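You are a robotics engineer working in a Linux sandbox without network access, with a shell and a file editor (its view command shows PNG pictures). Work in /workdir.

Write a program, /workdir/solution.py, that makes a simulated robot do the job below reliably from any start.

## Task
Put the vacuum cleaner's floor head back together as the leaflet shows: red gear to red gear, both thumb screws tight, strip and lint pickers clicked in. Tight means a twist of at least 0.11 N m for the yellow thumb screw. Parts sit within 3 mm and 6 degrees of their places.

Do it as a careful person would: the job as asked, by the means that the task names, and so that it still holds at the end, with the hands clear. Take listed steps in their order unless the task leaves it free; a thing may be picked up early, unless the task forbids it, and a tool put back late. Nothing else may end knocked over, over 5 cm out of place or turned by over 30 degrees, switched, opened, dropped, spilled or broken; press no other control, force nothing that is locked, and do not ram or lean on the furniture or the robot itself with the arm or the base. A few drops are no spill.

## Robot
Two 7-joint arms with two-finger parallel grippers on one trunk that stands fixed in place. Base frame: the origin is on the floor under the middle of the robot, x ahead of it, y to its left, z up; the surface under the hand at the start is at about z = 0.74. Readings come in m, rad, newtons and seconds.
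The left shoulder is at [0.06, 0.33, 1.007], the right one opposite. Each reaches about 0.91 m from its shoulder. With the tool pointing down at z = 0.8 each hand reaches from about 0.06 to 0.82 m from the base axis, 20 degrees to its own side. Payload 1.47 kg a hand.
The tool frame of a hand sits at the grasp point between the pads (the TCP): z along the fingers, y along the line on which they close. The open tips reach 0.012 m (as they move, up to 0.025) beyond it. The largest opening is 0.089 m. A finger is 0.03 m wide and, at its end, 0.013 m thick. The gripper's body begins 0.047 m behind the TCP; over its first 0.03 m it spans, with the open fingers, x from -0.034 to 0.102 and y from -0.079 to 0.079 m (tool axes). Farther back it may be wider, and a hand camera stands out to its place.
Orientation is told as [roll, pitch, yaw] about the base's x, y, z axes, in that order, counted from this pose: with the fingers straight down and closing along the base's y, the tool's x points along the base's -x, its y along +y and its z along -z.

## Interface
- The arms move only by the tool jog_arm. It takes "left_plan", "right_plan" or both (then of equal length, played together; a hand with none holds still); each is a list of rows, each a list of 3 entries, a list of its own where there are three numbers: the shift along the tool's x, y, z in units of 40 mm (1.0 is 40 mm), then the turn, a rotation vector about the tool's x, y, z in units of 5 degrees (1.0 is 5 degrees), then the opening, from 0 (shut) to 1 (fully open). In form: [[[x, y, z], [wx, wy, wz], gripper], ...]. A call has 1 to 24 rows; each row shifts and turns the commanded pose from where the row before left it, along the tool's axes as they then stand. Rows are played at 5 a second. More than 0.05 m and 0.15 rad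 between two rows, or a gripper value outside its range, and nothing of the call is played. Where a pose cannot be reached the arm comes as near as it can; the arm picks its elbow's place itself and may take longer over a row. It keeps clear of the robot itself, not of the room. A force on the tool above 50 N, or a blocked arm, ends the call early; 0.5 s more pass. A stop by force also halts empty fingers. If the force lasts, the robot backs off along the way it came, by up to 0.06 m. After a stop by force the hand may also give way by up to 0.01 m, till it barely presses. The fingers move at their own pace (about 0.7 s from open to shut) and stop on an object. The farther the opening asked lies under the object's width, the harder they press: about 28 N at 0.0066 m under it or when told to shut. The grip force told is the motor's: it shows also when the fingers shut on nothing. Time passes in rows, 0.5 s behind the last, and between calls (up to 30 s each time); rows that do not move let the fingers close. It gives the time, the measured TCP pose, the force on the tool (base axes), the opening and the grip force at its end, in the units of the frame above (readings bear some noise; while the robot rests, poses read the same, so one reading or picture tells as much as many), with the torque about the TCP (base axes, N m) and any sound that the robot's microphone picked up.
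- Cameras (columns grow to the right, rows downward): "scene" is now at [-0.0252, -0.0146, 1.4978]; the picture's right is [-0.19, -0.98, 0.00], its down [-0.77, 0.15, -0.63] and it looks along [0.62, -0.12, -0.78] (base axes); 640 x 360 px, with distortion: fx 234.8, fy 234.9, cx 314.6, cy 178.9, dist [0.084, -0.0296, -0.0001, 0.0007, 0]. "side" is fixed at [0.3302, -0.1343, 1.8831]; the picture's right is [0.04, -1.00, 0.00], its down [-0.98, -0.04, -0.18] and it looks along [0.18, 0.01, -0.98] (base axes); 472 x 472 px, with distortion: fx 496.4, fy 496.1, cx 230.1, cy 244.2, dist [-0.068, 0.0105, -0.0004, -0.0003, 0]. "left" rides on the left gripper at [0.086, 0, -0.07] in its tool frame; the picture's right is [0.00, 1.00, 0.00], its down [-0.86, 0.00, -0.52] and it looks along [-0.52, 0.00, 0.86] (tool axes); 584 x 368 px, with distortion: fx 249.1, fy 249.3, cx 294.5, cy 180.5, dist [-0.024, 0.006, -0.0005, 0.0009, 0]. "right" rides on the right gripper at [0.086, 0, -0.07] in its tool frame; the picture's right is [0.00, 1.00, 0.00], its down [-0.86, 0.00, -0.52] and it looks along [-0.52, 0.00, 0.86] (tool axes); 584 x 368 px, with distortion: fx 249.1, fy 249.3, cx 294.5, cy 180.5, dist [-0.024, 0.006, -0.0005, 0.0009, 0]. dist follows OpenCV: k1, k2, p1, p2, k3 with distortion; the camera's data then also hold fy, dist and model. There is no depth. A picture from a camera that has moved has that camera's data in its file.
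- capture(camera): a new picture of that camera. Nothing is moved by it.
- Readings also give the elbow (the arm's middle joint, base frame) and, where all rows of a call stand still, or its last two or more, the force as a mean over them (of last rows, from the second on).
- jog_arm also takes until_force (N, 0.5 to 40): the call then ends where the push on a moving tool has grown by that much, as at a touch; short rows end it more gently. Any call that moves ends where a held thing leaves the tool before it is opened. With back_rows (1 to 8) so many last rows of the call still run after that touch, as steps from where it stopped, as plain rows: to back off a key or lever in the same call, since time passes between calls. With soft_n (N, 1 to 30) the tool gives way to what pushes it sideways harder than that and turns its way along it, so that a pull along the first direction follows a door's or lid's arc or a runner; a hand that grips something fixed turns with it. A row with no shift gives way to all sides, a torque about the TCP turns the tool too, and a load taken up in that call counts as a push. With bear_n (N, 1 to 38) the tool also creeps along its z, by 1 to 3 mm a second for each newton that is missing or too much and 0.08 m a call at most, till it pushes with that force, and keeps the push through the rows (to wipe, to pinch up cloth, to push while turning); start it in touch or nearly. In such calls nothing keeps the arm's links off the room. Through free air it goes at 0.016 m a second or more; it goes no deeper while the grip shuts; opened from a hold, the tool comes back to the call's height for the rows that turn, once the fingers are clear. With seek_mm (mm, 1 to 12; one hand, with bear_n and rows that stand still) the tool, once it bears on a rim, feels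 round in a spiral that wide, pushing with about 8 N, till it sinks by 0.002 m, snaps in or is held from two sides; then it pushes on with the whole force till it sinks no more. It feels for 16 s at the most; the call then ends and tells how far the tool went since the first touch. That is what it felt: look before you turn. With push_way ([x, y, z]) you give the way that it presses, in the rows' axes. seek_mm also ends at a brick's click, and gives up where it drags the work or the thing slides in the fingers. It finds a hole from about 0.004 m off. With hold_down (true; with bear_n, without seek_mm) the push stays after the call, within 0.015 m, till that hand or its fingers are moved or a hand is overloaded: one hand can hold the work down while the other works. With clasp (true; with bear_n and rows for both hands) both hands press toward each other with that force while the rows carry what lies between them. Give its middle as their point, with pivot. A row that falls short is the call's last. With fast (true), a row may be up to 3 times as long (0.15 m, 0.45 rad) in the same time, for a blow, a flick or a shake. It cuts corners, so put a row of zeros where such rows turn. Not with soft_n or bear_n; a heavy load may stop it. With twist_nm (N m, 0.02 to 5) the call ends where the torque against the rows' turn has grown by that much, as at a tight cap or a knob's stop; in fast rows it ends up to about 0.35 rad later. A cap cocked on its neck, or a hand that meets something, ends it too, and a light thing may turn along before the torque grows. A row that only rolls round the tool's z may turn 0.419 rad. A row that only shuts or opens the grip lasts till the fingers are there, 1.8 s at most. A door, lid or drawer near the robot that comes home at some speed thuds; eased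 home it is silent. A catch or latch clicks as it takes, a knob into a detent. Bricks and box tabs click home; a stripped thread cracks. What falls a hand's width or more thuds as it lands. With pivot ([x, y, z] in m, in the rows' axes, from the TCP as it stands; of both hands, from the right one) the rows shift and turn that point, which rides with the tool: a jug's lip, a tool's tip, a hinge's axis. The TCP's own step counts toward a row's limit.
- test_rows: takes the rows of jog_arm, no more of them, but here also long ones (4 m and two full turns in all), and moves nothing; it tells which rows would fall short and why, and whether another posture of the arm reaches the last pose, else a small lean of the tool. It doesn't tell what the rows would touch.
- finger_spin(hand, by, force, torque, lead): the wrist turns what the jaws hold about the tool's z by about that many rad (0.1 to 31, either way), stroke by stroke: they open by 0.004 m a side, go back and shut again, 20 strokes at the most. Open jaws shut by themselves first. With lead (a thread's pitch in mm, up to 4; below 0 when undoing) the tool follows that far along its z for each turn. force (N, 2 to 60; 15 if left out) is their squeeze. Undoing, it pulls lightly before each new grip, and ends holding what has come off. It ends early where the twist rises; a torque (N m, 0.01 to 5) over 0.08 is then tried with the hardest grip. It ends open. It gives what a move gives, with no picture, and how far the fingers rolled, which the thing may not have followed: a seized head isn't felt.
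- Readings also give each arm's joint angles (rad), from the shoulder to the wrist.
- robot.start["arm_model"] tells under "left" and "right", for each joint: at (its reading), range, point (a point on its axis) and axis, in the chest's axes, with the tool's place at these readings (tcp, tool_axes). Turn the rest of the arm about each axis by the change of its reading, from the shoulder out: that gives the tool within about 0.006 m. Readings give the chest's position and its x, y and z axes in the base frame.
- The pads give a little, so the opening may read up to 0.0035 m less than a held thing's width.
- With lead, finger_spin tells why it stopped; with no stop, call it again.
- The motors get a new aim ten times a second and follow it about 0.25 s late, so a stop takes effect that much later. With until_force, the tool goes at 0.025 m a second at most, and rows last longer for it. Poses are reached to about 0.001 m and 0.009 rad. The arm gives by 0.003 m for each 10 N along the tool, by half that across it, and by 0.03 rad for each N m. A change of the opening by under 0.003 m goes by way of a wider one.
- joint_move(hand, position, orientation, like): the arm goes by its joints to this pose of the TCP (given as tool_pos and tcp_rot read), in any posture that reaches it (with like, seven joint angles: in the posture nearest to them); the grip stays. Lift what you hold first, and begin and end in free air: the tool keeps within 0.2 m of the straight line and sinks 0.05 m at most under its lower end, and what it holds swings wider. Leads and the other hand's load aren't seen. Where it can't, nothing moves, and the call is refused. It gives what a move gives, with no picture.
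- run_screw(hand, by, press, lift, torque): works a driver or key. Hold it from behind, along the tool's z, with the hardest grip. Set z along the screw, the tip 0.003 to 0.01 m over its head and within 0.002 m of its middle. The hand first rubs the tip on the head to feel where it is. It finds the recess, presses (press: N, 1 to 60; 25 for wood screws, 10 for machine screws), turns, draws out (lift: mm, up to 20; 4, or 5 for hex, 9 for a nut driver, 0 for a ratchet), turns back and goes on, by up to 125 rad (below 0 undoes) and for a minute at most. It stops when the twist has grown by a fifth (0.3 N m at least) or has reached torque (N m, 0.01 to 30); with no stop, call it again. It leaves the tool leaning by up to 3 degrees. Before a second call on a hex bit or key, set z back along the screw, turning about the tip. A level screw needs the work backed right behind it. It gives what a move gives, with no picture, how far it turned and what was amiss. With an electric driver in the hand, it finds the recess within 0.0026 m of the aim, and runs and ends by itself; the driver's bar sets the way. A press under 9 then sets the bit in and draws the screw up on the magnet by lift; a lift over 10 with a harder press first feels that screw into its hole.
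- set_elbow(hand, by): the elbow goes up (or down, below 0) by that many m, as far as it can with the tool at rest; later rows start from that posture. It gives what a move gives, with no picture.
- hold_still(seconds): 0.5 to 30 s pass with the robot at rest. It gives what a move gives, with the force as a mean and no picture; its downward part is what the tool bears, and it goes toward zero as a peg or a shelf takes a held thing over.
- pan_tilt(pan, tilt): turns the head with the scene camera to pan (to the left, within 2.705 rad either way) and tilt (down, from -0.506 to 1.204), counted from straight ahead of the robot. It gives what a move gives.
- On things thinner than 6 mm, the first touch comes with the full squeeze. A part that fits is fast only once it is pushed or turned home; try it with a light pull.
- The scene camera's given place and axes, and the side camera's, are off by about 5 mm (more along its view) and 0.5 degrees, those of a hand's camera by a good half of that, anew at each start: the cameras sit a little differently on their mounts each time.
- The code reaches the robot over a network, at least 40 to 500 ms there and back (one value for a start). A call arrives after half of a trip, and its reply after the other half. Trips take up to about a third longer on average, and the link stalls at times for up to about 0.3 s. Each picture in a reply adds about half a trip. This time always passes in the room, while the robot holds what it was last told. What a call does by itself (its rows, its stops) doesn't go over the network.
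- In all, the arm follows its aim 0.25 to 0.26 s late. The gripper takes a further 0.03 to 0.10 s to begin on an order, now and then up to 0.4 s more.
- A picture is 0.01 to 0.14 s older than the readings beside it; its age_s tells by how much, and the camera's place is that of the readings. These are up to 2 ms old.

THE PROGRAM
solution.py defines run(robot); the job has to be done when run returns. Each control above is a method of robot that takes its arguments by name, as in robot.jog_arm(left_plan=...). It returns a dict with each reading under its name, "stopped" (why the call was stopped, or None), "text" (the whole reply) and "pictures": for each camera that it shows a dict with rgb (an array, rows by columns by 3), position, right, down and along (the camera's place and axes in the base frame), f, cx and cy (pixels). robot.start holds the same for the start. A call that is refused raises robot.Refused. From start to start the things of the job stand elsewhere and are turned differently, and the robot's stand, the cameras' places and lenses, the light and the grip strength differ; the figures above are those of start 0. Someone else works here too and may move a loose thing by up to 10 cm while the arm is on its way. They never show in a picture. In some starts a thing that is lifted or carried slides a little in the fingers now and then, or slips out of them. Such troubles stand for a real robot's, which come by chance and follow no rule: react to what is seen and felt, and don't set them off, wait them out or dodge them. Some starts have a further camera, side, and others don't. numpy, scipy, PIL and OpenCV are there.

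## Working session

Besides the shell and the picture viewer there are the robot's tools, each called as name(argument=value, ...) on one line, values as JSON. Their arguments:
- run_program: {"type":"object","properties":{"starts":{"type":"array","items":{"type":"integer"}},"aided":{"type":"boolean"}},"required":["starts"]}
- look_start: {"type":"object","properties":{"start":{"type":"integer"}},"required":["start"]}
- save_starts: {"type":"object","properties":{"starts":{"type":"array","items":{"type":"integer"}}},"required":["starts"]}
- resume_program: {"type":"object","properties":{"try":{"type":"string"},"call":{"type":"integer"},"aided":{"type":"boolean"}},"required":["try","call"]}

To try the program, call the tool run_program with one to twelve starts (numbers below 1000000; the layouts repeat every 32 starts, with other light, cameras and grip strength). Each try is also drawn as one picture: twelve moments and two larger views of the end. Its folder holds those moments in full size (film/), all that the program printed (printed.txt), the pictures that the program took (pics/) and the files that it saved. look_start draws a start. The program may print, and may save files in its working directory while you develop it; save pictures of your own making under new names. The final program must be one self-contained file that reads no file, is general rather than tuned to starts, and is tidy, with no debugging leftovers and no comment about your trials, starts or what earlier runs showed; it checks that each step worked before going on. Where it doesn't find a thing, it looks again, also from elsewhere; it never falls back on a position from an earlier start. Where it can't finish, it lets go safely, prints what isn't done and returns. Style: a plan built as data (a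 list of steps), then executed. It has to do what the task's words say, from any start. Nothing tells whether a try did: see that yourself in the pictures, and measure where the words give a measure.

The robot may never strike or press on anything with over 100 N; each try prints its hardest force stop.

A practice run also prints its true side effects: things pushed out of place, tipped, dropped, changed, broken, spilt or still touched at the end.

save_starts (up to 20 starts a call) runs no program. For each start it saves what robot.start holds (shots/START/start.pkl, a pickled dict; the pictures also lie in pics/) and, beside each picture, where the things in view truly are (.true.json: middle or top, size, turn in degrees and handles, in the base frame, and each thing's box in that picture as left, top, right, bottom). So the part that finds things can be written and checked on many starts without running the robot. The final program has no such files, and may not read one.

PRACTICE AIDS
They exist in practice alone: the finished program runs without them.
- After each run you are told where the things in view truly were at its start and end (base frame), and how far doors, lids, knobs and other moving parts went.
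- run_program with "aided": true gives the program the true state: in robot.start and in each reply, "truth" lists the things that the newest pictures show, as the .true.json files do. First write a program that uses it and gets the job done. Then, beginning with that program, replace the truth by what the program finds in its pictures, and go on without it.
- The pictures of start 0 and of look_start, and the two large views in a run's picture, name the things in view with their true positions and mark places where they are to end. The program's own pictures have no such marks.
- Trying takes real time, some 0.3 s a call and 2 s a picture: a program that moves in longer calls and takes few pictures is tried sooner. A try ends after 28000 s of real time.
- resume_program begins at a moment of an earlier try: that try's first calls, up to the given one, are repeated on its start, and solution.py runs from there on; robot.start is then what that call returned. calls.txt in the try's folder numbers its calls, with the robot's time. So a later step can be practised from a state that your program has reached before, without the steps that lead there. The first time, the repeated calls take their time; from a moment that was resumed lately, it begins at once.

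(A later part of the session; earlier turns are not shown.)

```bash
cd /workdir && cat src/a_geom.py src/b_view.py src/c_parts.py
```

```text
"""Puts the vacuum cleaner's floor head together, in the order of its leaflet."""
import functools
import itertools
from collections import namedtuple

import cv2
import numpy as np
from scipy.ndimage import grey_dilation
from scipy.optimize import least_squares
from scipy.spatial import cKDTree
from scipy.spatial.transform import Rotation

MM = 1e-3
UP = np.array([0.0, 0.0, 1.0])


# ------------------------------------------------------------------ poses (4 x 4 matrices)

def pose(position=(0, 0, 0), turn=(0, 0, 0)):
    """A pose from a position (m) and a rotation vector (rad)."""
    out = np.eye(4)
    out[:3, :3] = Rotation.from_rotvec(turn).as_matrix()
    out[:3, 3] = position
    return out


def shift(x=0.0, y=0.0, z=0.0):
    """A shift in millimetres."""
    return pose(np.array([x, y, z], float) * MM)


def turn(x=0.0, y=0.0, z=0.0):
    """A turn given as a rotation vector in degrees."""
    return pose(turn=np.radians([x, y, z]))


def inverse(T):
    return np.linalg.inv(T)


def apply(T, points):
    return points @ T[:3, :3].T + T[:3, 3]


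def turn_of(T):
    return Rotation.from_matrix(T[:3, :3]).as_rotvec()


def yaw_of(T):
    return np.degrees(np.arctan2(T[1, 0], T[0, 0]))


def wrap(degrees, period=360.0):
    return (degrees + period / 2) % period - period / 2


def gap(A, B):
    """Distance (mm) and angle (degrees) between two poses."""
    return (np.linalg.norm(A[:3, 3] - B[:3, 3]) / MM,
            np.degrees(np.linalg.norm(turn_of(inverse(A) @ B))))


def agree(A, B, millimetres, degrees):
    distance, angle = gap(A, B)
    return distance < millimetres and angle < degrees


# ------------------------------------------------------------------ shapes

Solid = namedtuple('Solid', 'low high axis edges filled')


def box(x, y, z, edges=True):
    """A box between the given bounds (mm); without edges it only hides and obstructs."""
    bounds = np.sort(np.array([x, y, z], float), axis=1) * MM
    return Solid(bounds[:, 0], bounds[:, 1], None, edges, True)


def rod(axis, centre, radius, span, edges=True, filled=True):
    """A cylinder along a frame axis; centre holds the other two coordinates (mm)."""
    bounds = [(c - radius, c + radius) for c in centre]
    bounds.insert(axis, span)
    return box(*bounds, edges)._replace(axis=axis, filled=filled)


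def ring(axis, centre, radius, level):
    """The rim of a round hole."""
    return rod(axis, centre, radius, (level, level), filled=False)


def tray(x, y, z, wall):
    """Four walls round the opening |x| by |y|."""
    return [box((x[0] - wall, x[1] + wall), (y[0] - wall, y[0]), z),
            box((x[0] - wall, x[1] + wall), (y[1], y[1] + wall), z),
            box((x[0] - wall, x[0]), y, z), box((x[1], x[1] + wall), y, z)]


def fork(x, y, half, slot, z, seat):
    """An upright with a notch in its top."""
    return [box(x, (y - half, y + half), (z[0], seat)),
            box(x, (y - half, y - slot), (seat, z[1])), box(x, (y + slot, y + half), (seat, z[1]))]


def crosses(points, eye, middle, half, axis=None):
    """Which of the lines from the points to the eye pass through a box, or a cylinder within it."""
    start, way = ((points - middle) / half).T.copy(), ((eye - points) / half).T.copy() + 1e-12
    t1, t2 = (-1 - start) / way, (1 - start) / way
    enter, leave = np.minimum(t1, t2).max(axis=0), np.maximum(t1, t2).min(axis=0)
    if axis is not None:
        s, w = np.delete(start, axis, axis=0), np.delete(way, axis, axis=0)
        a, b = (w * w).sum(axis=0), (s * w).sum(axis=0)
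        root = np.sqrt(np.maximum(b * b - a * ((s * s).sum(axis=0) - 1), 0))
        enter, leave = np.maximum(enter, (-b - root) / a), np.minimum(leave, (-b + root) / a)
    return (leave > np.maximum(enter, 0)) & (enter < 1)


class Shape:
    """A union of boxes and cylinders with points sampled along its edges."""

    def __init__(self, solids, pitch=2.0):
        self.solids = solids
        self.pitch = pitch * MM
        self.middle = np.array([(s.low + s.high) / 2 for s in solids])
        self.half = np.array([(s.high - s.low) / 2 for s in solids])
        self.low = (self.middle - self.half).min(axis=0)
        self.high = (self.middle + self.half).max(axis=0)
        self.index, self.unit, self.tangent = self._sample_edges()
        self.points = self.middle[self.index] + self.unit * self.half[self.index]

    def _spread(self, length):
        count = max(1, int(round(length / self.pitch)))
        return (np.arange(count) + 0.5) / count * 2 - 1

    def _sample_edges(self):
        rows = [np.zeros((0, 7))]
        for i, solid in enumerate(self.solids):
            if not solid.edges:
                continue
            for axis in range(3) if solid.axis is None else [solid.axis]:
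                a, b = (axis + 1) % 3, (axis + 2) % 3
                for side_a, side_b in itertools.product((-1, 1), repeat=2):
                    if solid.axis is None:
                        along = self._spread(2 * self.half[i, axis])
                        unit = np.zeros((len(along), 3))
                        unit[:, axis], unit[:, a], unit[:, b] = along, side_a, side_b
                        tangent, first, second = (np.eye(3)[[k] * len(along)] for k in (axis, a, b))
                    elif solid.filled or side_a > 0:
                        angle = (self._spread(np.pi * self.half[i, a]) + side_b) * np.pi / 2
                        first = np.zeros((len(angle), 3))
                        first[:, a], first[:, b] = np.cos(angle), np.sin(angle)
                        second = np.eye(3)[[axis] * len(angle)]
                        unit, tangent = first + side_a * second, np.cross(second, first)
                    else:
                        continue
                    points = self.middle[i] + unit * self.half[i]
                    q = [self.holds(points + 2e-5 * (m * first + n * second))
                         for m, n in ((1, 1), (1, -1), (-1, -1), (-1, 1))]
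                    sharp = (np.sum(q, axis=0) % 2 == 1) | (not solid.filled)
                    rows.append(np.c_[np.full(len(unit), i), unit, tangent][sharp])
        rows = np.vstack(rows)
        return rows[:, 0].astype(int), rows[:, 1:4], rows[:, 4:]

    def holds(self, points, margin=0.0):
        """Which of the points lie within the shape grown by the margin."""
        inside = np.zeros(len(points), bool)
        for solid, middle, half in zip(self.solids, self.middle, self.half):
            if solid.filled:
                unit = (points - middle) / np.maximum(half + margin, 1e-9)
                within = (np.abs(unit) <= 1).all(axis=1)
                if solid.axis is not None:
                    within &= (np.delete(unit, solid.axis, axis=1) ** 2).sum(axis=1) <= 1
                inside |= within
        return inside

    def hides(self, points, eye, margin=-3e-5):
        """Which of the points the shape, grown by the margin, hides from the eye."""
        hidden = np.zeros(len(points), bool)
        rest = np.flatnonzero(crosses(points, eye, (self.low + self.high) / 2, (self.high - self.low) / 2 + margin))
        for solid, middle, half in zip(self.solids, self.middle, self.half):
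            if solid.filled and len(rest):
                met = crosses(points[rest], eye, middle, half + margin, solid.axis)
                hidden[rest[met]] = True
                rest = rest[~met]
        return hidden

    def samples(self, eye):
        """Solid numbers, unit coordinates and tangents of edges and of outlines of cylinders."""
        index, unit, tangent = [self.index], [self.unit], [self.tangent]
        for i, solid in enumerate(self.solids):
            if solid.axis is None or not (solid.edges and solid.filled):
                continue
            axis = np.eye(3)[solid.axis]
            toward = (eye - self.middle[i]) * (1 - axis)
            ratio = self.half[i, solid.axis - 1] / max(np.linalg.norm(toward), 1e-9)
            if ratio < 0.9:
                toward /= np.linalg.norm(toward)
                along = self._spread(2 * self.half[i, solid.axis])[:, None] * axis
                for side in (-1, 1):
                    unit.append(along + ratio * toward
                                + side * np.sqrt(1 - ratio ** 2) * np.cross(axis, toward))
                    index.append(np.full(len(along), i))
                    tangent.append(np.tile(axis, (len(along), 1)))
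        return np.concatenate(index), np.vstack(unit), np.vstack(tangent)

    def edges(self, eye):
        """Points and tangents of the edges that show from the eye."""
        index, unit, tangent = self.samples(eye)
        points = self.middle[index] + unit * self.half[index]
        seen = ~self.hides(points, eye)
        return points[seen], tangent[seen]


# ------------------------------------------------------------------ the hand

FULL_OPENING = 89.0
TOOL_DOWN = turn(y=180)
CAMERA = shift(86.35, 0, -70.05) @ turn(y=-31.22) @ turn(z=90)


def tip_reach(opening):
    """How far (mm) the finger tips stand beyond the TCP at this opening (mm)."""
    return float(np.sqrt(55.0 ** 2 - (opening / 2 - 9.0) ** 2) - 30.0)


@functools.lru_cache(maxsize=None)
def hand_shape(opening):
    """Fingers, their links, the gripper's body, its camera and the wrist, in the tool frame."""
    tip, inner = tip_reach(opening), opening / 2
    solids = [box((-36, 36), (-50, 50), (-260, -47)), box((36, 104), (-26, 26), (-130, -47))]
    for side in (-1, 1):
        solids += [box((-15, 15), (side * inner, side * (inner + 13)), (tip - 40, tip)),
                   box((-18, 18), (side * inner, side * (inner + 35)), (-70, tip - 36))]
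    return Shape(solids, 4.0)


@functools.lru_cache(maxsize=None)
def hand_in_view(opening):
    """The part of the hand that its own camera sees."""
    solids = hand_shape(opening).solids
    return Shape([solid._replace(edges=False) for solid in solids[:1] + solids[2:]])


# ------------------------------------------------------------------ pictures

TONES = np.array([[0.25, 0.5, 0.25], [1, 0, -1], [-0.5, 1, -0.5]], np.float32)   # bright, warm, green
COLOURS = {   # bounds of the three tones, as logarithms of their ratios to the table's wood
    'wood': ((-9, 9), (-0.12, 0.2), (-0.04, 0.04)),
    'blue': ((-9, 9), (-9, -0.44), (-0.15, 0.1)),
    'grey': ((-0.65, 9), (-0.42, -0.18), (-0.09, -0.016)),
    'mint': ((-0.65, 9), (-0.42, -0.15), (-0.016, 0.06)),
    'white': ((-0.5, 9), (-0.26, -0.09), (-0.06, 0.0)),
    'dark': ((-9, -0.5), (-0.5, -0.05), (-0.12, 0.08)),
    'ink': ((-9, -0.6), (-9, 9), (-9, 9)),
    'blank': ((-0.55, 9), (-9, 9), (-9, 9)),
    'red': ((-9, 9), (0.1, 9), (-9, -0.15)),
    'yellow': ((-9, 9), (0.3, 9), (0.08, 9))}
COLOUR_BLUR = np.array([0.2, 0.06, 0.015], np.float32)


class Lens:
    """What is learnt about one camera: how it sits on its mount and how it renders the wood."""

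    def __init__(self):
        self.mount = np.eye(4)
        self.wood = np.zeros(3, np.float32)

    def learn_wood(self, views, table):
        grid = np.mgrid[0.4:0.8:0.01, -0.6:0.4:0.01, table:table + 1].reshape(3, -1).T
        tones = np.vstack([view.read(view.tones, view.project(grid[view.clear(grid)])) for view in views])
        self.wood = np.percentile(tones, 70, axis=0)
        for _ in range(5):
            self.wood = np.median(tones[np.abs(tones - self.wood)[:, 1] < 0.12], axis=0)


class View:
    """A picture from a hand's camera, with the camera's model."""

    def __init__(self, picture, lens, tool, opening):
        self.rgb = np.asarray(picture['rgb'])
        self.focal = np.array([picture['f'], picture.get('fy', picture['f'])], float)
        self.centre = np.array([picture['cx'], picture['cy']], float)
        self.dist = np.array(picture.get('dist', np.zeros(5)), float)
        self.lens, self.tool, self.hand = lens, tool, hand_in_view(min(round(opening), FULL_OPENING))
        light = cv2.GaussianBlur(self.rgb.astype(np.float32), (0, 0), 0.6) + 12.0
        self.levels, self.tones = light @ TONES.T, np.log(light) @ TONES.T
        self.tones[..., 0] -= np.percentile(self.tones[::4, ::4, 0], 75)
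        self.shares, self.past_hand = {}, None

    @property
    def camera(self):
        return self.tool @ CAMERA @ self.lens.mount

    def share(self, colour):
        """An image that is 1 where the picture has this colour and 0 where it has not."""
        if colour not in self.shares:
            low, high = np.array(COLOURS[colour], np.float32).T + self.lens.wood
            within = np.minimum(self.tones - low, high - self.tones) / COLOUR_BLUR
            self.shares[colour] = np.clip(within.min(axis=2) + 0.5, 0, 1).astype(np.float32)
        return self.shares[colour]

    def pixels(self, points):
        """Pixels of points given in the camera's frame."""
        depth = np.maximum(points[..., 2], 1e-3)
        x, y = np.clip(points[..., 0] / depth, -2, 2), np.clip(points[..., 1] / depth, -2, 2)
        k1, k2, p1, p2, k3 = self.dist
        r = x * x + y * y
        bounded = np.minimum(r, 2.5)
        radial = 1 + bounded * (k1 + bounded * (k2 + bounded * k3))
        return np.stack([x * radial + 2 * p1 * x * y + p2 * (r + 2 * x * x),
                         y * radial + 2 * p2 * x * y + p1 * (r + 2 * y * y)], -1) * self.focal + self.centre

    def project(self, points):
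        return self.pixels(apply(inverse(self.camera), points))

    def on_plane(self, pixels, height):
        """Where the rays through these pixels meet the level plane at this height."""
        matrix = np.array([[self.focal[0], 0, self.centre[0]], [0, self.focal[1], self.centre[1]], [0, 0, 1]])
        flat = cv2.undistortPoints(np.asarray(pixels, float).reshape(-1, 1, 2), matrix, self.dist)[:, 0]
        camera = self.camera
        rays = np.c_[flat, np.ones(len(flat))] @ camera[:3, :3].T
        return camera[:3, 3] + rays * ((height - camera[2, 3]) / np.minimum(rays[:, 2:], -1e-3))

    def within(self, pixels, border=3):
        rows, columns = self.rgb.shape[:2]
        return ((pixels >= border) & (pixels < (columns - 1 - border, rows - 1 - border))).all(axis=-1)

    def clear(self, points, others=()):
        """Which points are in the picture and hidden by neither the hand nor the other things."""
        eye = self.camera[:3, 3]
        free = self.within(self.project(points))
        for shape, where in [(self.hand, self.tool), *others]:
            back = inverse(where)
            free[free] = ~shape.hides(apply(back, points[free]), apply(back, eye), 0.8 * MM)
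        return free

    def open_to(self, height, others=()):
        """An image, a quarter as wide, that is 1 where nothing hides the plane at this height."""
        if others or self.past_hand is None:
            rows, columns = self.rgb.shape[:2]
            coarse = np.mgrid[0:rows:4, 0:columns:4][::-1].transpose(1, 2, 0)
            clear = self.clear(self.on_plane(coarse, height), others).reshape(coarse.shape[:2])
            clear = cv2.erode(clear.astype(np.float32), np.ones((3, 3)))
            if others:
                return clear
            self.past_hand = clear
        return self.past_hand

    def read(self, image, pixels):
        """The image's values at these pixels, between pixels too."""
        flat = pixels.reshape(-1, 2).astype(np.float32)
        padded = np.resize(flat, (len(flat) // 512 + 1, 512, 2)) if len(flat) else np.zeros((1, 1, 2), np.float32)
        values = cv2.remap(image, padded, None, cv2.INTER_CUBIC, borderMode=cv2.BORDER_REPLICATE)
        return values.reshape((-1,) + image.shape[2:])[:len(flat)].reshape(pixels.shape[:-1] + image.shape[2:])

    def edges(self, shape, where, others=()):
        """Visible edge points of a shape (in its own frame), their pixels and their normals."""
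        points, tangents = shape.edges(apply(inverse(where), self.camera[:3, 3]))
        free = self.clear(apply(where, points), others)
        points, tangents = points[free], tangents[free]
        pixels = self.project(apply(where, points))
        along = self.project(apply(where, points + 1e-4 * tangents)) - pixels
        along /= np.maximum(np.linalg.norm(along, axis=1, keepdims=True), 1e-9)
        return points, pixels, np.c_[-along[:, 1], along[:, 0]]

    def steps(self, pixels, normals, reach):
        """Offsets along the normals and the strength of each step in tone or hue that lies there."""
        offsets = np.arange(-np.ceil(reach) - 1.5, np.ceil(reach) + 1.6, 0.5)
        line = pixels[:, None] + offsets[:, None] * normals[:, None]
        along = np.c_[normals[:, 1], -normals[:, 0]][:, None]
        profile = sum(self.read(self.levels, line + k * along) for k in (-1, 0, 1)) / 3
        slope = np.linalg.norm((profile[:, 2:] - profile[:, :-2]) * (1.0, 1.5, 1.5), axis=2)
        before, middle, after = slope[:, :-2], slope[:, 1:-1], slope[:, 2:]
        bend = np.minimum(before - 2 * middle + after, -1e-9)
        return (offsets[2:-2] + np.clip(0.25 * (before - after) / bend, -0.25, 0.25),
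                middle * (middle >= before) * (middle > after) / profile[:, 2:-2, 0])

    def nearest_steps(self, pixels, normals, reach):
        """Offset and strength of the best step along each normal."""
        offsets, strength = self.steps(pixels, normals, reach)
        best = np.arange(len(pixels)), (np.sqrt(strength) * np.exp(-(offsets / reach) ** 2)).argmax(axis=1)
        return offsets[best], strength[best]


# ------------------------------------------------------------------ the things (mm, own frames)

SIDES = (-1, 1)
SOCKET, FORKS, BOSS, POCKET = (117.0, -36.5), (55.0, 41.45), (111.0, 41.45), (21.4, 41.45)
RIM, FLOOR, DECK, CHANNEL = 34.0, 4.5, 10.0, 2.4


def wheel_forks(x, y, z, seat):
    return [solid for s in SIDES for solid in fork((x + s * 8.7, x + s * 13.6), y, 7.9, 3.65, z, seat)]


def housing_shape():
    solids = [box((-135, 135), (-70.1, 70.1), (0, FLOOR)), *tray((-131.75, 131.75), (-66.85, 66.85), (FLOOR, RIM), 3.25),
              box((-131.75, 89.8), (-2.45, 0.45), (FLOOR, RIM)), rod(0, (-10, 21), 10, (94, 104)),
              box((92, 126), (5, 26), (FLOOR, 28), False), rod(1, (0, 18), 16, (70.1, 130)),
              box((-133, 133), (-74, -70.1), (4, 20), False)]
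    for s in SIDES:
        x, y = s * SOCKET[0], SOCKET[1]
        solids += tray((x - 7.4, x + 7.4), (y - 12.4, y + 12.4), (FLOOR, 15.7), 2.95)
        solids += [rod(2, (s * BOSS[0], BOSS[1]), 8.1, (FLOOR, RIM)), ring(2, (s * BOSS[0], BOSS[1]), 3.0, RIM)]
        solids += wheel_forks(s * FORKS[0], FORKS[1], (FLOOR, RIM), 27.2)
    return Shape(solids, 3.0)


def plate_shape():
    z = (7.2, DECK)
    solids = [box((-135, 135), y, z) for y in ((-70.3, -58.4), (-14.6, 19.6), (63.35, 70.3))]
    solids += [box(x, (-58.4, -14.6), z) for x in ((-135, -105.3), (107.3, 135))]
    solids += [box(x, (19.6, 63.35), z) for x in ((-135, -65), (-45.1, 45.1), (65, 135))]
    solids += tray((-100.6, 100.6), (CHANNEL - 2.7, CHANNEL + 2.7), (DECK, 17.7), 3.0)
    for s in SIDES:
        x, y = s * POCKET[0], POCKET[1]
        solids += tray((x - 17.7, x + 17.7), (y - 6.75, y + 6.75), (DECK, 13), 1.4)
        solids += [ring(2, (s * BOSS[0], BOSS[1]), 3.7, DECK), box((s * 135, s * 138.4), (-24, 24), (0, DECK))]
        solids += [box((s * 86, s * 116), (t * 70.3, t * 73.2), (0, 8.5)) for t in SIDES]
    return Shape(solids, 3.0)


def stand_shape():
    solids = [box((-139.5, 139.5), (-44.5, 44.5), (0, 5))]
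    for s in SIDES:
        solids += fork((s * 111, s * 119), 22.2, 9, 4.6, (5, 33), 26)
        solids += [box((s * 62, s * 78), (-29.6 + t * 2.6, -29.6 + t * 5.6), (5, 11.5), False) for t in SIDES]
    return Shape(solids, 3.0)


def holder_shape():
    solids = [box((-69.5, 69.5), (-51.6, 51.6), (0, 4.7))]
    for s in SIDES:
        solids += [rod(2, (s * 35, -33.7), 7.9, (4.7, 21)), ring(2, (s * 35, -33.7), 3.3, 21)]
        solids += wheel_forks(s * 35, 24, (4.7, 31), 25)
    return Shape(solids, 2.5)


def leaflet_shape():
    drawn = [((-201, 201), (10, 186)), ((-201, 0), (10, 98)), ((0, 100), (98, 186)), ((100, 201), (98, 186)),
             ((-201, -100), (98, 186)), ((56, 148), (14, 63)), ((66, 138), (17, 32))]
    return Shape([box((-211, 211), (2.5, 300), (-0.2, 0)), box((-210, 210), (3, 299), (-3, -0.2), False),
                  box((-210, 210), (90, 299), (-170, -3), False),
                  *(box(x, y, (0.1, 0.1))._replace(filled=False) for x, y in drawn)], 8.0)


Kind = namedtuple('Kind', 'name count shape paint alike rests')
HALF_TURN = (np.eye(4), turn(z=180))
ROLLED = tuple(turn(x=angle) for angle in range(0, 360, 10))
UPRIGHT = np.eye(4)


def patch(x, y, z):
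    """All points (m) with these coordinates (mm)."""
    return np.array(list(itertools.product(x, y, z)), float) * MM


HOUSING = Kind('housing', 1, housing_shape(),
               [('blue', patch((-120, -60, 0, 60), (-60, -30, 20, 60), [14])), ('dark', patch([0], (90, 115), [18]))],
               [UPRIGHT], [UPRIGHT])
STAND = Kind('roller stand', 1, stand_shape(),
             [('mint', patch((-130, -60, 0, 60, 130), (-40, -10), [4]))], [UPRIGHT], [UPRIGHT])
HOLDER = Kind('wheel holder', 1, holder_shape(),
              [('mint', patch((-60, 0, 60), (-42, 0, 42), [4]))], [UPRIGHT], [UPRIGHT])
LEAFLET = Kind('leaflet', 1, leaflet_shape(),
               [('ink', np.vstack([patch((75, 100, 125), [25], [0]), patch([101], [74], [0]),
                                   np.array([(-135, 54, 0), (-110, 45, 0), (-85, 36, 0), (-86, 85, 0)]) * MM])),
                ('blank', np.vstack([patch((-172, -30, 42, 162), (25, 65), [0]), patch((75, 125), [76], [0]),
                                     np.array([(-140, 22, 0), (-110, 14, 0), (-58, 85, 0)]) * MM]))],
               [UPRIGHT], [turn(x=62)])
BLOCK = Kind('bearing block', 2, Shape(fork((-6.9, 6.9), 0, 11.85, 4.65, (0.3, 29.7), 19.9), 1.0),
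             [('white', np.vstack([patch((-3, 3), (-8.2, 8.2), (0.3, 29.7)), patch((-6.9, 6.9), (-8, 0, 8), (4, 14)),
                                  patch([0], (-11.85, 11.85), (5, 15, 25))]))], HALF_TURN, [UPRIGHT])
ROLLER = Kind('brush roller', 1,
              Shape([rod(0, (0, 0), 14.7, (-103.9, 92.5)), rod(0, (0, 0), 14.8, (94, 103.9)),
                     rod(0, (0, 0), 4.8, (-108.9, 108.9)), rod(0, (0, 0), 3.9, (-121.8, -108.9)),
                     rod(0, (0, 0), 3.0, (108.9, 121.8))], 2.0),
              [('dark', patch(range(-90, 80, 20), [0], [0])), ('red', patch([99], (-10, 0, 10), (0, 10)))],
              ROLLED, [UPRIGHT])
WHEEL = Kind('wheel', 2,
             Shape([rod(0, (0, 0), 19.9, (-5.1, 5.1)), rod(0, (0, 0), 10.9, (-7.05, 7.05)),
                    rod(0, (0, 0), 2.9, (-13.2, 13.2))], 1.5),
             [('grey', patch([0], (-12, 0, 12), [15]))], [a @ b for a in HALF_TURN for b in ROLLED], [UPRIGHT])
PLATE = Kind('sole plate', 1, plate_shape(),
             [('grey', patch((-122, -85, 85, 122), (-64, 16, 62), [9]))], [UPRIGHT], [UPRIGHT])
SCREW = Kind('thumb screw', 2, Shape([rod(2, (0, 0), 11.2, (14, 23.8)), rod(2, (0, 0), 2.8, (0.4, 14))], 1.0),
             [('yellow', patch((-5, 5), (-5, 5), [21]))], [turn(z=angle) for angle in range(0, 360, 20)], [UPRIGHT])
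STRIP = Kind('rubber strip', 1, Shape([box((-99.8, 99.8), (-1.95, 1.95), (0, 17.6))], 2.0),
             [('dark', patch(range(-90, 91, 20), [0], [13]))], HALF_TURN, [UPRIGHT])
PICKER = Kind('lint picker', 2,
              Shape([box((-16.8, 16.8), (-5.75, 5.75), (0.4, 10)), box((-16.2, 16.2), (-5, 5), (10, 14))], 1.0),
              [('red', patch((-11, 0, 11), [0], (5, 9)))], HALF_TURN, [UPRIGHT])

PARTS = {kind.name: kind for kind in (BLOCK, ROLLER, WHEEL, PLATE, SCREW, STRIP, PICKER)}
NESTS = {   # places on the stands that are made for a kind of part
    ROLLER.name: (STAND, [shift(0, 22.2, 30) @ half for half in HALF_TURN]),
    STRIP.name: (STAND, [shift(0, -29.6, 5)]),
    WHEEL.name: (HOLDER, [shift(s * 35, 24, 28) for s in SIDES]),
    SCREW.name: (HOLDER, [shift(s * 35, -33.7, 6) for s in SIDES])}
```

```bash
cd /workdir && cat src/d_arm.py src/e_fit.py src/f_find.py src/f_finf.py
```

```text
# ------------------------------------------------------------------ moving an arm

class Trouble(Exception):
    """A step went otherwise than planned."""


class Stuck(Exception):
    """There is no use in trying again."""


WRIST_BEHIND, WRIST_ASIDE, ARM_LENGTH = 0.247, 0.076, 0.640
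GIVE = np.array([0.15, 0.15, 0.3]) * MM   # how far the arm yields to a newton, along the tool's axes


def tool_pose(position, yaw=0.0, pitch=0.0, roll=0.0):
    """A tool pose; with no pitch and roll the fingers point down."""
    return pose(position) @ turn(z=yaw) @ turn(x=roll, y=pitch) @ TOOL_DOWN


def yaw_and_lean(T):
    """Splits a tool's orientation into its yaw and a lean about a level axis (degrees)."""
    x, y, z, w = Rotation.from_matrix((T @ TOOL_DOWN)[:3, :3]).as_quat()
    yaw = wrap(np.degrees(2 * np.arctan2(z, w)))
    return yaw, np.degrees(turn_of(turn(z=-yaw) @ T @ TOOL_DOWN))[:2]


def moved(T, by):
    """The pose shifted in the base frame (m)."""
    return pose(by) @ T


def raised(T, millimetres):
    return moved(T, UP * millimetres * MM)


def backed(T, millimetres):
    """The tool pose drawn back along its fingers."""
    return T @ shift(z=-millimetres)


class Arm:
    """One arm with its gripper and camera."""

    def __init__(self, robot, side):
        self.robot, self.side = robot, side
        self.reply = robot.start
        self.shoulder = (np.array(robot.start['chest position']) + np.array(robot.start['chest axes']).T
                         @ robot.start['arm_model'][side]['point'][0])
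        self.aim, self.doubt = self.pose, 1.0
        self.lens = Lens()
        self.asked = min(self.opening, FULL_OPENING)
        self.load = None
        self.heard = ''
        self.shunned = []   # poses that proved out of reach or obstructed

    # -- readings

    def reading(self, name):
        return self.reply[f'{self.side}_{name}']

    @property
    def pose(self):
        return (pose(self.reading('tool_pos'), Rotation.from_euler('xyz', self.reading('tcp_rot')).as_rotvec())
                @ TOOL_DOWN)

    @property
    def opening(self):
        return self.reading('grip_width') / MM

    @property
    def joints(self):
        return np.degrees(self.reading('joint angles'))

    @property
    def force(self):
        return np.array(self.reply.get(f'{self.side}_mean force', self.reading('force')))

    def carried(self, opening=0.0):
        """The hand, opened at least so far, and its load, each with its pose in the tool frame."""
        hand = hand_shape(round(max(self.opening, opening))), np.eye(4)
        return [hand] + ([(self.load.kind.shape, self.load.held)] if self.load else [])

    def call(self, name, **arguments):
        self.reply = getattr(self.robot, name)(**arguments)
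        self.heard += ' '.join(line for line in self.reply['text'].splitlines() if line.startswith('heard'))
        return self.reply

    def resync(self):
        """After a call that ended by itself, the aim is known only from the readings."""
        here = self.pose
        self.aim, self.doubt = here @ pose(-GIVE * (self.force @ here[:3, :3])), 1.0

    def look(self):
        """A picture from the hand's camera at rest."""
        self.play([self.aim] * 2)
        picture = self.robot.capture(camera=self.side)['pictures'][self.side]
        return View(picture, self.lens, self.pose, self.opening + (3 if self.load else 0))

    # -- reach

    def overreach(self, T):
        """By how much (m) the wrist would be too far from the shoulder."""
        flange = T[:3, 3] - WRIST_BEHIND * T[:3, 2] - self.shoulder
        axial = flange @ T[:3, 2]
        return np.hypot(axial, np.linalg.norm(flange - axial * T[:3, 2]) - WRIST_ASIDE) - ARM_LENGTH

    def drawn_in(self, T):
        """The pose, drawn level toward the shoulder as far as the reach demands."""
        inward = (self.shoulder - T[:3, 3]) * (1, 1, 0)
        for _ in range(4):
            T = moved(T, inward / np.linalg.norm(inward) * max(self.overreach(T), 0))
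        return T

    def wrist_spins(self, goal):
        """The two changes of yaw that lead to the goal, each with its bother, the lesser first."""
        change = wrap(yaw_and_lean(goal)[0] - yaw_and_lean(self.aim)[0])
        here, there = (np.degrees(np.arctan2(*(T[:3, 3] - self.shoulder)[1::-1])) for T in (self.aim, goal))
        model = self.robot.start['arm_model'][self.side]
        sense = np.sign(np.dot(model['axis'][6], model['tool_axes'][2]))
        low, high = np.degrees(model['range'][6])
        joint = self.joints[6] - (low + high) / 2

        def bother(spin):
            spare = (high - low) / 2 - abs(joint - sense * (spin - there + here))
            return abs(spin) + 15 * max(25 - spare, 0)

        return sorted((bother(spin), spin) for spin in (change, change - np.copysign(360, change)))

    # -- rows

    @staticmethod
    def line(start, goal, step=40.0, spin=None):
        """Poses along the straight way, about step (mm) apart; spin is the change of yaw."""
        (yaw, lean), (last_yaw, last_lean) = yaw_and_lean(start), yaw_and_lean(goal)
        spin = wrap(last_yaw - yaw) if spin is None else spin
        count = int(np.ceil(max(gap(start, goal)[0] / step,
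                                np.hypot(spin, np.linalg.norm(last_lean - lean)) / 8.0) - 1e-6))
        return [tool_pose(start[:3, 3] + t * (goal[:3, 3] - start[:3, 3]), yaw + t * spin,
                          *(lean + t * (last_lean - lean))[::-1]) for t in np.arange(1, count + 1) / count]

    def _rows(self, aims):
        steps = [inverse(a) @ b for a, b in zip([self.aim] + aims, aims)]
        return [[(s[:3, 3] / 0.04).tolist(), (np.degrees(turn_of(s)) / 5).tolist(), self.asked / FULL_OPENING]
                for s in steps]

    def play(self, aims, **options):
        """Plays the aims as rows. Returns why it was stopped, or None."""
        aims = [T for a, b in zip([self.aim] + aims, aims) for T in self.line(a, b, 48.0)[:-1] + [b]]
        for first in range(0, len(aims), 24):
            chunk = aims[first:first + 24]
            moving = gap(self.aim, chunk[-1])[0] > 1.0
            reply = self.call('jog_arm', **{f'{self.side}_plan': self._rows(chunk)}, **options)
            self.aim = chunk[-1]
            distance, angle = gap(self.aim, self.pose)
            if reply['stopped'] or 'bear_n' in options or 'soft_n' in options or distance > 8 or angle > 2:
                self.resync()
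            elif moving:
                self._learn_aim(distance)
            if reply['stopped']:
                return reply['stopped']
        return None

    def _learn_aim(self, distance):
        if (distance < 2.5 or self.doubt > 0.3) and np.linalg.norm(self.force) < 2.5:
            gain = self.doubt / (self.doubt + 0.5)
            error = inverse(self.aim) @ self.pose
            self.aim = self.aim @ pose(gain * error[:3, 3], gain * turn_of(error))
            self.doubt = self.doubt * (1 - gain) + 0.01

    def move(self, goal, step=40.0, **options):
        """Goes straight to the goal. Returns why it was stopped, or None."""
        return self.play(self.line(self.aim, goal, step), **options)

    def can_follow(self, aims):
        aims = aims[::-1][::(len(aims) - 1) // 24 + 1][::-1]
        try:
            return 'would fall short' not in self.robot.test_rows(**{f'{self.side}_plan': self._rows(aims)})['text']
        except self.robot.Refused:
            return False

    def raise_elbow(self):
        """Left to itself, the upper arm would wind up till a joint is at its end."""
        if abs(self.joints[2]) > 20:
            self.call('set_elbow', hand=self.side, by=0.3)
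            self.resync()

    def swing(self, goal, joints):
        """Goes by the joints to a goal in free air, in the posture nearest to these angles (degrees)."""
        try:
            self.call('joint_move', hand=self.side, position=goal[:3, 3].tolist(), like=np.radians(joints).tolist(),
                      orientation=Rotation.from_matrix((goal @ TOOL_DOWN)[:3, :3]).as_euler('xyz').tolist())
        except self.robot.Refused as refusal:
            raise Trouble(f'the {self.side} arm cannot unwind: {refusal}')
        self.resync()

    def settle(self, goal, within=0.3, tries=3):
        """Corrects the tool's place until its reading is level with the goal within so many mm."""
        self.move(goal, 10.0)
        for _ in range(tries):
            error = goal[:3, 3] - self.pose[:3, 3]
            if np.linalg.norm(error[:2]) < within * MM and abs(error[2]) < 2 * within * MM + 0.3 * MM:
                break
            self.play([moved(self.aim, 0.7 * error)])
            note('      settle', _f(error * 1e3), _f((goal[:3, 3] - self.pose[:3, 3]) * 1e3))  #dev

    def bear(self, force, seconds=1.0, **options):
        """Pushes straight down with this force (N)."""
        self.play([self.aim] * round(5 * seconds), bear_n=force, push_way=(-self.aim[2, :3]).tolist(), **options)

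    def ease(self):
        """Stops pushing."""
        self.move(self.pose)

    def grip(self, opening):
        """Sets the fingers to this opening (mm) and waits for them."""
        self.asked = float(np.clip(opening, 0, FULL_OPENING))
        self.play([self.aim])
        return self.opening


def viewpoint(target, distance, yaw=0.0, slant=31.2):
    """The tool pose whose camera looks at the target from this far, slanting from the vertical."""
    camera = tool_pose((0, 0, 0), yaw, 31.2 - slant) @ CAMERA
    camera[:3, 3] = target - distance * camera[:3, 2]
    return camera @ inverse(CAMERA)


# ------------------------------------------------------------------ fitting shapes to pictures

Fit = namedtuple('Fit', 'pose score')
FINE = (2.5, 1.8, 1.4, 1.2)
ON_TABLE = (8, 8, 0, 0, 0, 5)
LOCK_REACH = 24


def nudge(x):
    """The pose of six numbers: millimetres and degrees."""
    return shift(*x[:3]) @ turn(*x[3:6])


def solve_edges(sightings, spread, reaches, start=0.0):
    """Finds the numbers x that lay the edges of sightings(x) on the steps in the pictures.

    sightings(x) lists (view, shape, pose, other things); spread is how far each number may be
    from zero. Returns x and the share of the edges that the pictures bear out.
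    """
    spread = np.array(spread, float)
    free, x, score = np.flatnonzero(spread), np.zeros(len(spread)) + start, 0.0
    for reach in reaches:
        found = []
        for view, shape, where, others in sightings(x):
            points, pixels, normals = view.edges(shape, where, others)
            offset, strength = view.nearest_steps(pixels, normals, reach)
            found.append((points, pixels + offset[:, None] * normals, normals, strength))
        strength = np.concatenate([f[3] for f in found])
        if len(strength) < 12:
            return x, 0.0

        def misfit(numbers):
            return np.concatenate([((view.project(apply(where, points)) - steps) * normals).sum(axis=1)
                                   for (view, _, where, _), (points, steps, normals, _)
                                   in zip(sightings(numbers), found)])

        base = misfit(x)
        slopes = np.array([(misfit(x + 0.01 * np.eye(len(x))[k]) - base) / 0.01 for k in free]).T
        trust, hold = np.clip((strength - 0.015) / 0.08, 0, 1), 1.0 / spread[free] ** 2
        change = np.zeros(len(free))
        for _ in range(8):
            weight = trust / (1 + ((base + slopes @ change) / max(0.3, reach / 5)) ** 2)
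            change = np.linalg.solve(slopes.T @ (slopes * weight[:, None]) + np.diag(hold),
                                     -slopes.T @ (weight * base) - hold * x[free])
        x[free] += change
        score = float(np.mean(np.clip((strength - 0.02) / 0.1, 0, 1) * np.exp(-((base + slopes @ change) / 0.9) ** 2)))
    sightings(x)
    return x, score


def lock_on(views, shape, placed, spread, others):
    """Searches a grid within the spread for the x at which placed(x) suits the pictures best."""
    free = np.argsort(spread)[-3:]
    free = free[np.array(spread)[free] > 0]
    slopes, support = [], []
    for view in views:
        points, pixels, normals = view.edges(shape, placed(np.zeros(6)), others)
        points, pixels, normals = (a[::len(points) * len(views) // 450 + 1] for a in (points, pixels, normals))
        slopes.append(np.array([((view.project(apply(placed(0.01 * np.eye(6)[k]), points)) - pixels)
                                 * normals).sum(axis=1) / 0.01 for k in free]).T)
        strength = np.clip((view.steps(pixels, normals, LOCK_REACH)[1] - 0.02) / 0.1, 0, 1)
        support.append(grey_dilation(strength, structure=[[-0.6, -0.25, -0.05, 0, -0.05, -0.25, -0.6]]))
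    slopes, support = np.vstack(slopes), np.pad(np.vstack(support), ((0, 0), (1, 1)))
    x, reach = np.zeros(6), np.array(spread, float)[free]
    if len(slopes) >= 12:
        counts = np.clip(reach * np.percentile(np.abs(slopes), 90, axis=0) / 1.2, 1, 11).astype(int)
        grid = np.array(list(itertools.product(*(np.linspace(-1, 1, 2 * n + 1) for n in counts))))
        offsets = (grid * reach @ slopes.T).astype(np.float32)
        columns = np.clip(2 * offsets + support.shape[1] / 2, 0, support.shape[1] - 1).astype(np.int16)
        merit = support[np.arange(len(slopes)), columns].mean(axis=1) - 0.01 * (grid ** 2).sum(axis=1)
        x[free] = grid[merit.argmax()] * reach
    return x


def fit(views, shape, guess, spread=ON_TABLE, others=(), frame=None):
    """Refines a thing's pose; the spread counts in the frame (level, at the thing, if not given)."""
    frame = pose(guess[:3, 3]) if frame is None else frame
    inner = inverse(frame) @ guess

    def placed(x):
        return frame @ nudge(x) @ inner

    start = lock_on(views, shape, placed, spread, others)
    x, score = solve_edges(lambda n: [(view, shape, placed(n), others) for view in views], spread, FINE, start)
    return Fit(placed(x), score)


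def fit_mount(views, shape, guess, spread):
    """Learns how the views' camera sits on its mount from one thing; spread is that of its pose."""
    lens = views[0].lens
    lens.mount = np.eye(4)
    spread = np.array(tuple(spread) + (3, 3, 3, 0.5, 0.5, 0.5))
    seen = []
    for view in views:
        rough = fit([view], shape, guess, (10, 10, 0, 0, 0, 3)).pose
        single = fit([view], shape, rough, (4, 4, 5, 1, 1, 1))
        points = view.edges(shape, single.pose)[0][::10]
        if single.score > 0.5:
            seen.append((view, points, view.project(apply(single.pose, points))))

    def sightings(x):
        lens.mount = nudge(x[6:])
        return [(view, shape, guess @ nudge(x[:6]), ()) for view in views]

    def misfit(shares):
        where = sightings(shares * spread)[0][2]
        return np.concatenate([(view.project(apply(where, points)) - pixels).ravel()
                               for view, points, pixels in seen] + [shares])

    start = least_squares(misfit, np.zeros(12), loss='soft_l1').x * spread
    x, score = solve_edges(sightings, spread, FINE, start)
    return Fit(guess @ nudge(x[:6]), score)


# ------------------------------------------------------------------ finding things

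WORK_AREA = (np.array([0.55, -0.1, 0.0]), np.array([0.45, 0.75]))   # middle and half sizes
SURE, LIKELY = 0.42, 0.32   # scores that prove a thing, and that bear out one expected there


def is_small(kind):
    return (kind.shape.high - kind.shape.low).max() < 60 * MM


def resting(kind, rest):
    """The pose of a thing that rests at the origin with this turn."""
    return pose(-UP * apply(rest, kind.shape.points)[:, 2].min().round(3)) @ rest


def paint(kind, where):
    """The kind's colours, each with points that show it; white takes on the wood's hue unless it faces up."""
    for colour, points in kind.paint:
        points = apply(where, points)
        yield colour, points[points[:, 2] > points[:, 2].max() - 3 * MM] if colour == 'white' else points


def paint_share(views, kind, where, others=()):
    """How far the views show the kind's colours where they should be, from 0 to 1."""
    shares = []
    for colour, points in paint(kind, where):
        seen = np.concatenate([view.read(view.share(colour), view.project(points[view.clear(points, others)]))
                               for view in views])
        if len(seen):
            shares.append(np.clip(seen.mean() / 0.6, 0, 1))
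    return float(np.mean(shares)) if shares else 0.5


def best_views(views, kind, where, others=(), count=3):
    """Those of the views that show a thing largest."""
    points = apply(where, kind.shape.points[::len(kind.shape.points) // 60 + 1])
    worth = np.array([view.clear(points, others).mean() / np.linalg.norm(view.camera[:3, 3] - where[:3, 3])
                      for view in views])
    return [views[i] for i in np.argsort(-worth)[:count] if worth[i] > max(0.3 * worth.max(), 0.3)]


def recognise(views, kind, guess, spread=ON_TABLE, others=(), frame=None):
    """Fits a kind's shape near the guess; the score counts both its edges and its colours."""
    views = best_views(views, kind, guess, others)
    if not views:
        return Fit(guess, 0.0)
    where, score = fit(views, kind.shape, guess, spread, others, frame)
    return Fit(where, score * paint_share(views, kind, where, others))


def shares_at(views, colour, points, others=()):
    """The colour's share at points near one level, and how well each of the points was seen."""
    total, weight = np.zeros(points.shape[:-1]), np.zeros(points.shape[:-1])
    for view in views:
        pixels = view.project(points)
        seen = view.within(pixels) & (view.read(view.open_to(points[..., 2].min(), others), pixels / 4) > 0.5)
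        worth = seen / ((points - view.camera[:3, 3]) ** 2).sum(axis=-1)
        total += worth * view.read(view.share(colour), pixels)
        weight += worth
    return total / np.maximum(weight, 1e-9), weight > 0


def level_grid(area, height, cell):
    (x, y, _), (across_x, across_y) = area
    grid = np.mgrid[x - across_x:x + across_x:cell, y - across_y:y + across_y:cell, height:height + 1]
    return np.moveaxis(grid[..., 0], 0, -1)


def patches(views, kind, rest, level, area, others, count):
    """Places where a patch of the kind's colour and outline shows; each with its likely poses."""
    shape, rest, small = kind.shape, resting(kind, rest), is_small(kind)
    cell, yaw_step = (2.5 * MM, 20) if small else (5 * MM, 5)
    colour, points = next(paint(kind, rest))
    above = points[:, 2].mean()
    grid = level_grid(area, level + above, cell)
    share, seen = shares_at(views, colour, grid, others)
    share = np.where(seen, share - 0.4, 0).astype(np.float32)

    half = int(np.linalg.norm(shape.points, axis=1).max() / cell) + 7
    size, back = 2 * half + 1, inverse(rest)
    cells = np.mgrid[-half:half + 1, -half:half + 1, -1:0].reshape(3, -1).T * cell
    outline = shape.hides(apply(back, cells), apply(back, 100 * UP), 0.5 * MM).reshape(size, size).astype(np.float32)
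    surround = cv2.dilate(outline, np.ones((11, 11))) - cv2.dilate(outline, np.ones((5, 5) if small else (3, 3)))
    pattern = outline / outline.sum() - surround / surround.sum()
    repeats = sum(abs((rest @ alike @ back)[2, 2] - 1) < 1e-6 for alike in kind.alike)
    yaws = np.arange(0, 360 / repeats, yaw_step)
    turned = (cv2.warpAffine(pattern, cv2.getRotationMatrix2D((half, half), yaw, 1), (size, size)) for yaw in yaws)
    merits = np.array([cv2.filter2D(share, -1, one, borderType=cv2.BORDER_CONSTANT) for one in turned])

    best = merits.max(axis=0)
    least = max(0.2, 0.4 * best.max())
    for _ in range(count):
        i, j = np.unravel_index(best.argmax(), best.shape)
        if best[i, j] < least:
            return
        near = np.s_[max(i - 4, 0):i + 5, max(j - 4, 0):j + 5]
        by_yaw = merits[(slice(None),) + near].reshape(len(yaws), -1)
        tops = by_yaw.max(axis=1)
        peaks = (tops > 0.7 * best[i, j]) & (small | (tops == grey_dilation(tops, 7, mode='wrap')))
        places = grid[near].reshape(-1, 3)[by_yaw.argmax(axis=1)] - UP * above
        yield [pose(places[k]) @ turn(z=yaws[k]) @ rest for k in np.flatnonzero(peaks)]
        best[np.linalg.norm(grid - grid[i, j], axis=-1) < (20 * MM if small else 90 * MM)] = 0


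def overlaps(shape, where, others, margin):
    """Whether the shape reaches into one of the others, each grown by the margin (m)."""
    points = apply(where, shape.points)
    for other, place in others:
        local = apply(inverse(place), points)
        near = ((local >= other.low - margin) & (local <= other.high + margin)).all(axis=1)
        if near.any() and other.holds(local[near], margin).any():
            return True
    return False


def stands_out(views, kind, where, table, others):
    """How far a thing shows amid the table's wood, and whole if it is small, from 0 to 1."""
    angles = np.radians(np.arange(0, 360, 15))
    ways = np.c_[np.cos(angles), np.sin(angles), 0 * angles]
    points = apply(where, kind.shape.points)
    around = points[(points @ ways.T).argmax(axis=0)] + 12 * MM * ways
    around[:, 2] = table
    hiding = [(kind.shape, where), *others]
    wood = np.concatenate([np.ones(3)] + [view.read(view.share('wood'), view.project(around[view.clear(around, hiding)]))
                                          for view in views]).mean()
    whole = max(view.clear(points, others).mean() for view in views) if is_small(kind) else 1.0
    return float(min(wood / 0.7, 1) * min(whole / 0.7, 1))


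def search(views, kind, table, area, others, count=1):
    """Fits of up to so many things of a kind that lie on the table or on a base, the best first."""
    found = []
    for rest, level in itertools.product(kind.rests, (table, table + 4.7 * MM) if is_small(kind) else [table]):
        for guesses in patches(views, kind, rest, level, area, others, 2 * count + 4):
            if level > table and not overlaps(kind.shape, raised(guesses[0], -3), others, 1 * MM):
                continue
            spread = (11, 11, 0, 0, 0, 10) if is_small(kind) else (12, 12, 0, 0, 0, 3)
            rough = max((recognise(views, kind, guess, spread, others) for guess in guesses), key=lambda f: f.score)
            where, score = recognise(views, kind, rough.pose, (3, 3, 0, 0, 0, 4), others)
            found.append(Fit(where, score * stands_out(views, kind, where, table, others)))
    kept = []
    for candidate in sorted(found, key=lambda f: -f.score):
        if len(kept) < count and not overlaps(kind.shape, candidate.pose, others, -1.5 * MM) and not any(
                gap(candidate.pose, other.pose)[0] < 20 for other in kept):
            kept.append(candidate)
    return kept


def search_leaflet(views, table, others):
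    """The Fit of the leaflet, which stands behind the work and faces the robot; its print tells."""
    grid = np.mgrid[0.5:1.05:0.006, -0.6:0.4:0.008, table:table + 1].reshape(3, -1).T
    guesses = []
    for yaw in range(-126, -53, 3):
        turned, merit = turn(z=yaw) @ LEAFLET.rests[0], np.ones(len(grid))
        for colour, points in LEAFLET.paint:
            likely = merit >= 0.2 * merit.max()
            share, seen = shares_at(views, colour, grid[likely, None] + apply(turned, points))
            merit[~likely] = 0
            merit[likely] *= np.maximum((share - 0.7 * seen).mean(axis=1), 0)
        guesses.append((merit.max(), pose(grid[merit.argmax()]) @ turned))
    guesses.sort(key=lambda guess: -guess[0])
    return max((recognise(views, LEAFLET, guess, (8, 8, 0, 0, 0, 3), others) for _, guess in guesses[:8]),
               key=lambda found: found.score)


# ------------------------------------------------------------------ finding a part that has fallen

DIRECTIONS = 8


@functools.lru_cache(maxsize=None)
def all_turns(name):
    """Orientations that cover all in which a part may lie, each differing visibly from the others."""
    kind = PARTS[name]
    corners = np.array(list(itertools.product(*zip(kind.shape.low, kind.shape.high))))[:4]
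    corners -= (kind.shape.low + kind.shape.high) / 2
    square = Rotation.create_group('O').as_matrix()
    turns = np.vstack([turn(z=yaw)[:3, :3] @ square for yaw in range(0, 90, 2)]
                      + [Rotation.random(40000, random_state=0).as_matrix()])
    if not is_small(kind):
        turns = turns[np.abs(turns[:, 2, 0]) < 0.35]
    spots = (turns @ corners.T).reshape(len(turns), -1)
    tree, open_ = cKDTree(spots), np.ones(len(turns), bool)
    alikes = np.array([alike[:3, :3] @ corners.T for alike in kind.alike])
    chosen = []
    for i in range(len(turns)):
        if open_[i]:
            chosen.append(pose(turn=Rotation.from_matrix(turns[i]).as_rotvec()))
            for near in tree.query_ball_point((turns[i] @ alikes).reshape(len(alikes), -1), (8 if is_small(kind) else 14) * MM):
                open_[near] = False
    return chosen


def edge_maps(view, border):
    """For each direction a padded image that is 1 on edges across it, and falls off beside them."""
    across, down = (cv2.Sobel(view.levels, -1, k, 1 - k) * np.float32((1, 1.5, 1.5)) / 8 for k in (1, 0))
    slopes = np.array([np.linalg.norm(across * np.cos(angle) + down * np.sin(angle), axis=2)
                       for angle in np.arange(DIRECTIONS) * np.pi / DIRECTIONS]) / view.levels[..., 0]
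    strength = np.clip((slopes - 0.015) / 0.06, 0, 1) * (slopes / (slopes.max(axis=0) + 1e-6)) ** 4
    falloff = -(np.mgrid[-3:4, -3:4] ** 2).sum(axis=0) / 18
    return np.pad(grey_dilation(strength, structure=falloff[None]), ((0, 0), (border, border), (border, border))).astype(np.float32)


def likely_poses(views, kind, centre, reach, table, count):
    """The poses within reach (m) of a centre whose edges and colour best suit the views."""
    shape, middle = kind.shape, (kind.shape.low + kind.shape.high) / 2
    grid = np.mgrid[-1:1:21j, -1:1:21j, -1:1:21j].reshape(3, -1).T * reach + centre
    grid = grid[(grid[:, 2] > table) & (grid[:, 2] < table + 60 * MM)]
    tinted = np.mean([view.read(cv2.GaussianBlur(view.share(kind.paint[0][0]), (0, 0), 5), view.project(grid))
                      for view in views], axis=0)
    prepared = []
    for view in views:
        shifts = np.clip(np.round(view.project(grid) - view.project(centre)).astype(int), -100, 100)
        prepared.append((view, edge_maps(view, 100), shifts.min(axis=0), shifts - shifts.min(axis=0)))
    found = []
    for turned in all_turns(kind.name):
        where, merit = pose(centre) @ turned @ pose(-middle), 0
        for view, maps, first, shifts in prepared:
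            _, pixels, normals = view.edges(shape, where)
            directions = np.round(np.arctan2(*normals.T[::-1]) / np.pi * DIRECTIONS).astype(int) % DIRECTIONS
            width, height = shifts.max(axis=0) + 1
            some = list(zip(np.round(pixels).astype(int) + first + 100, directions))[::len(pixels) // 60 + 1]
            image = sum((maps[k, y:y + height, x:x + width] for (x, y), k in some), np.zeros((height, width), np.float32))
            merit = merit + image[shifts[:, 1], shifts[:, 0]] / max(len(some), 20)
        lowest = (apply(where, shape.points)[:, 2].min() - centre[2]) + grid[:, 2]
        merit = merit * (0.6 + 0.4 * np.minimum(tinted / 0.5, 1)) * (lowest > table - 4 * MM)
        found.append(Fit(moved(where, grid[merit.argmax()] - centre), merit.max() / len(views)))
    return sorted(found, key=lambda f: -f.score)[:count]


def fit_freely(views, kind, guess, others):
    """Refines all six numbers of a pose."""
    frame = pose(apply(guess, (kind.shape.low + kind.shape.high) / 2))
    inner = inverse(frame) @ guess
    x, score = solve_edges(lambda n: [(view, kind.shape, frame @ nudge(n) @ inner, others) for view in views],
                           (6, 6, 6, 15, 15, 15), (5, 5, 4, 3) + FINE)
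    where = frame @ nudge(x) @ inner
    return Fit(where, score)
```

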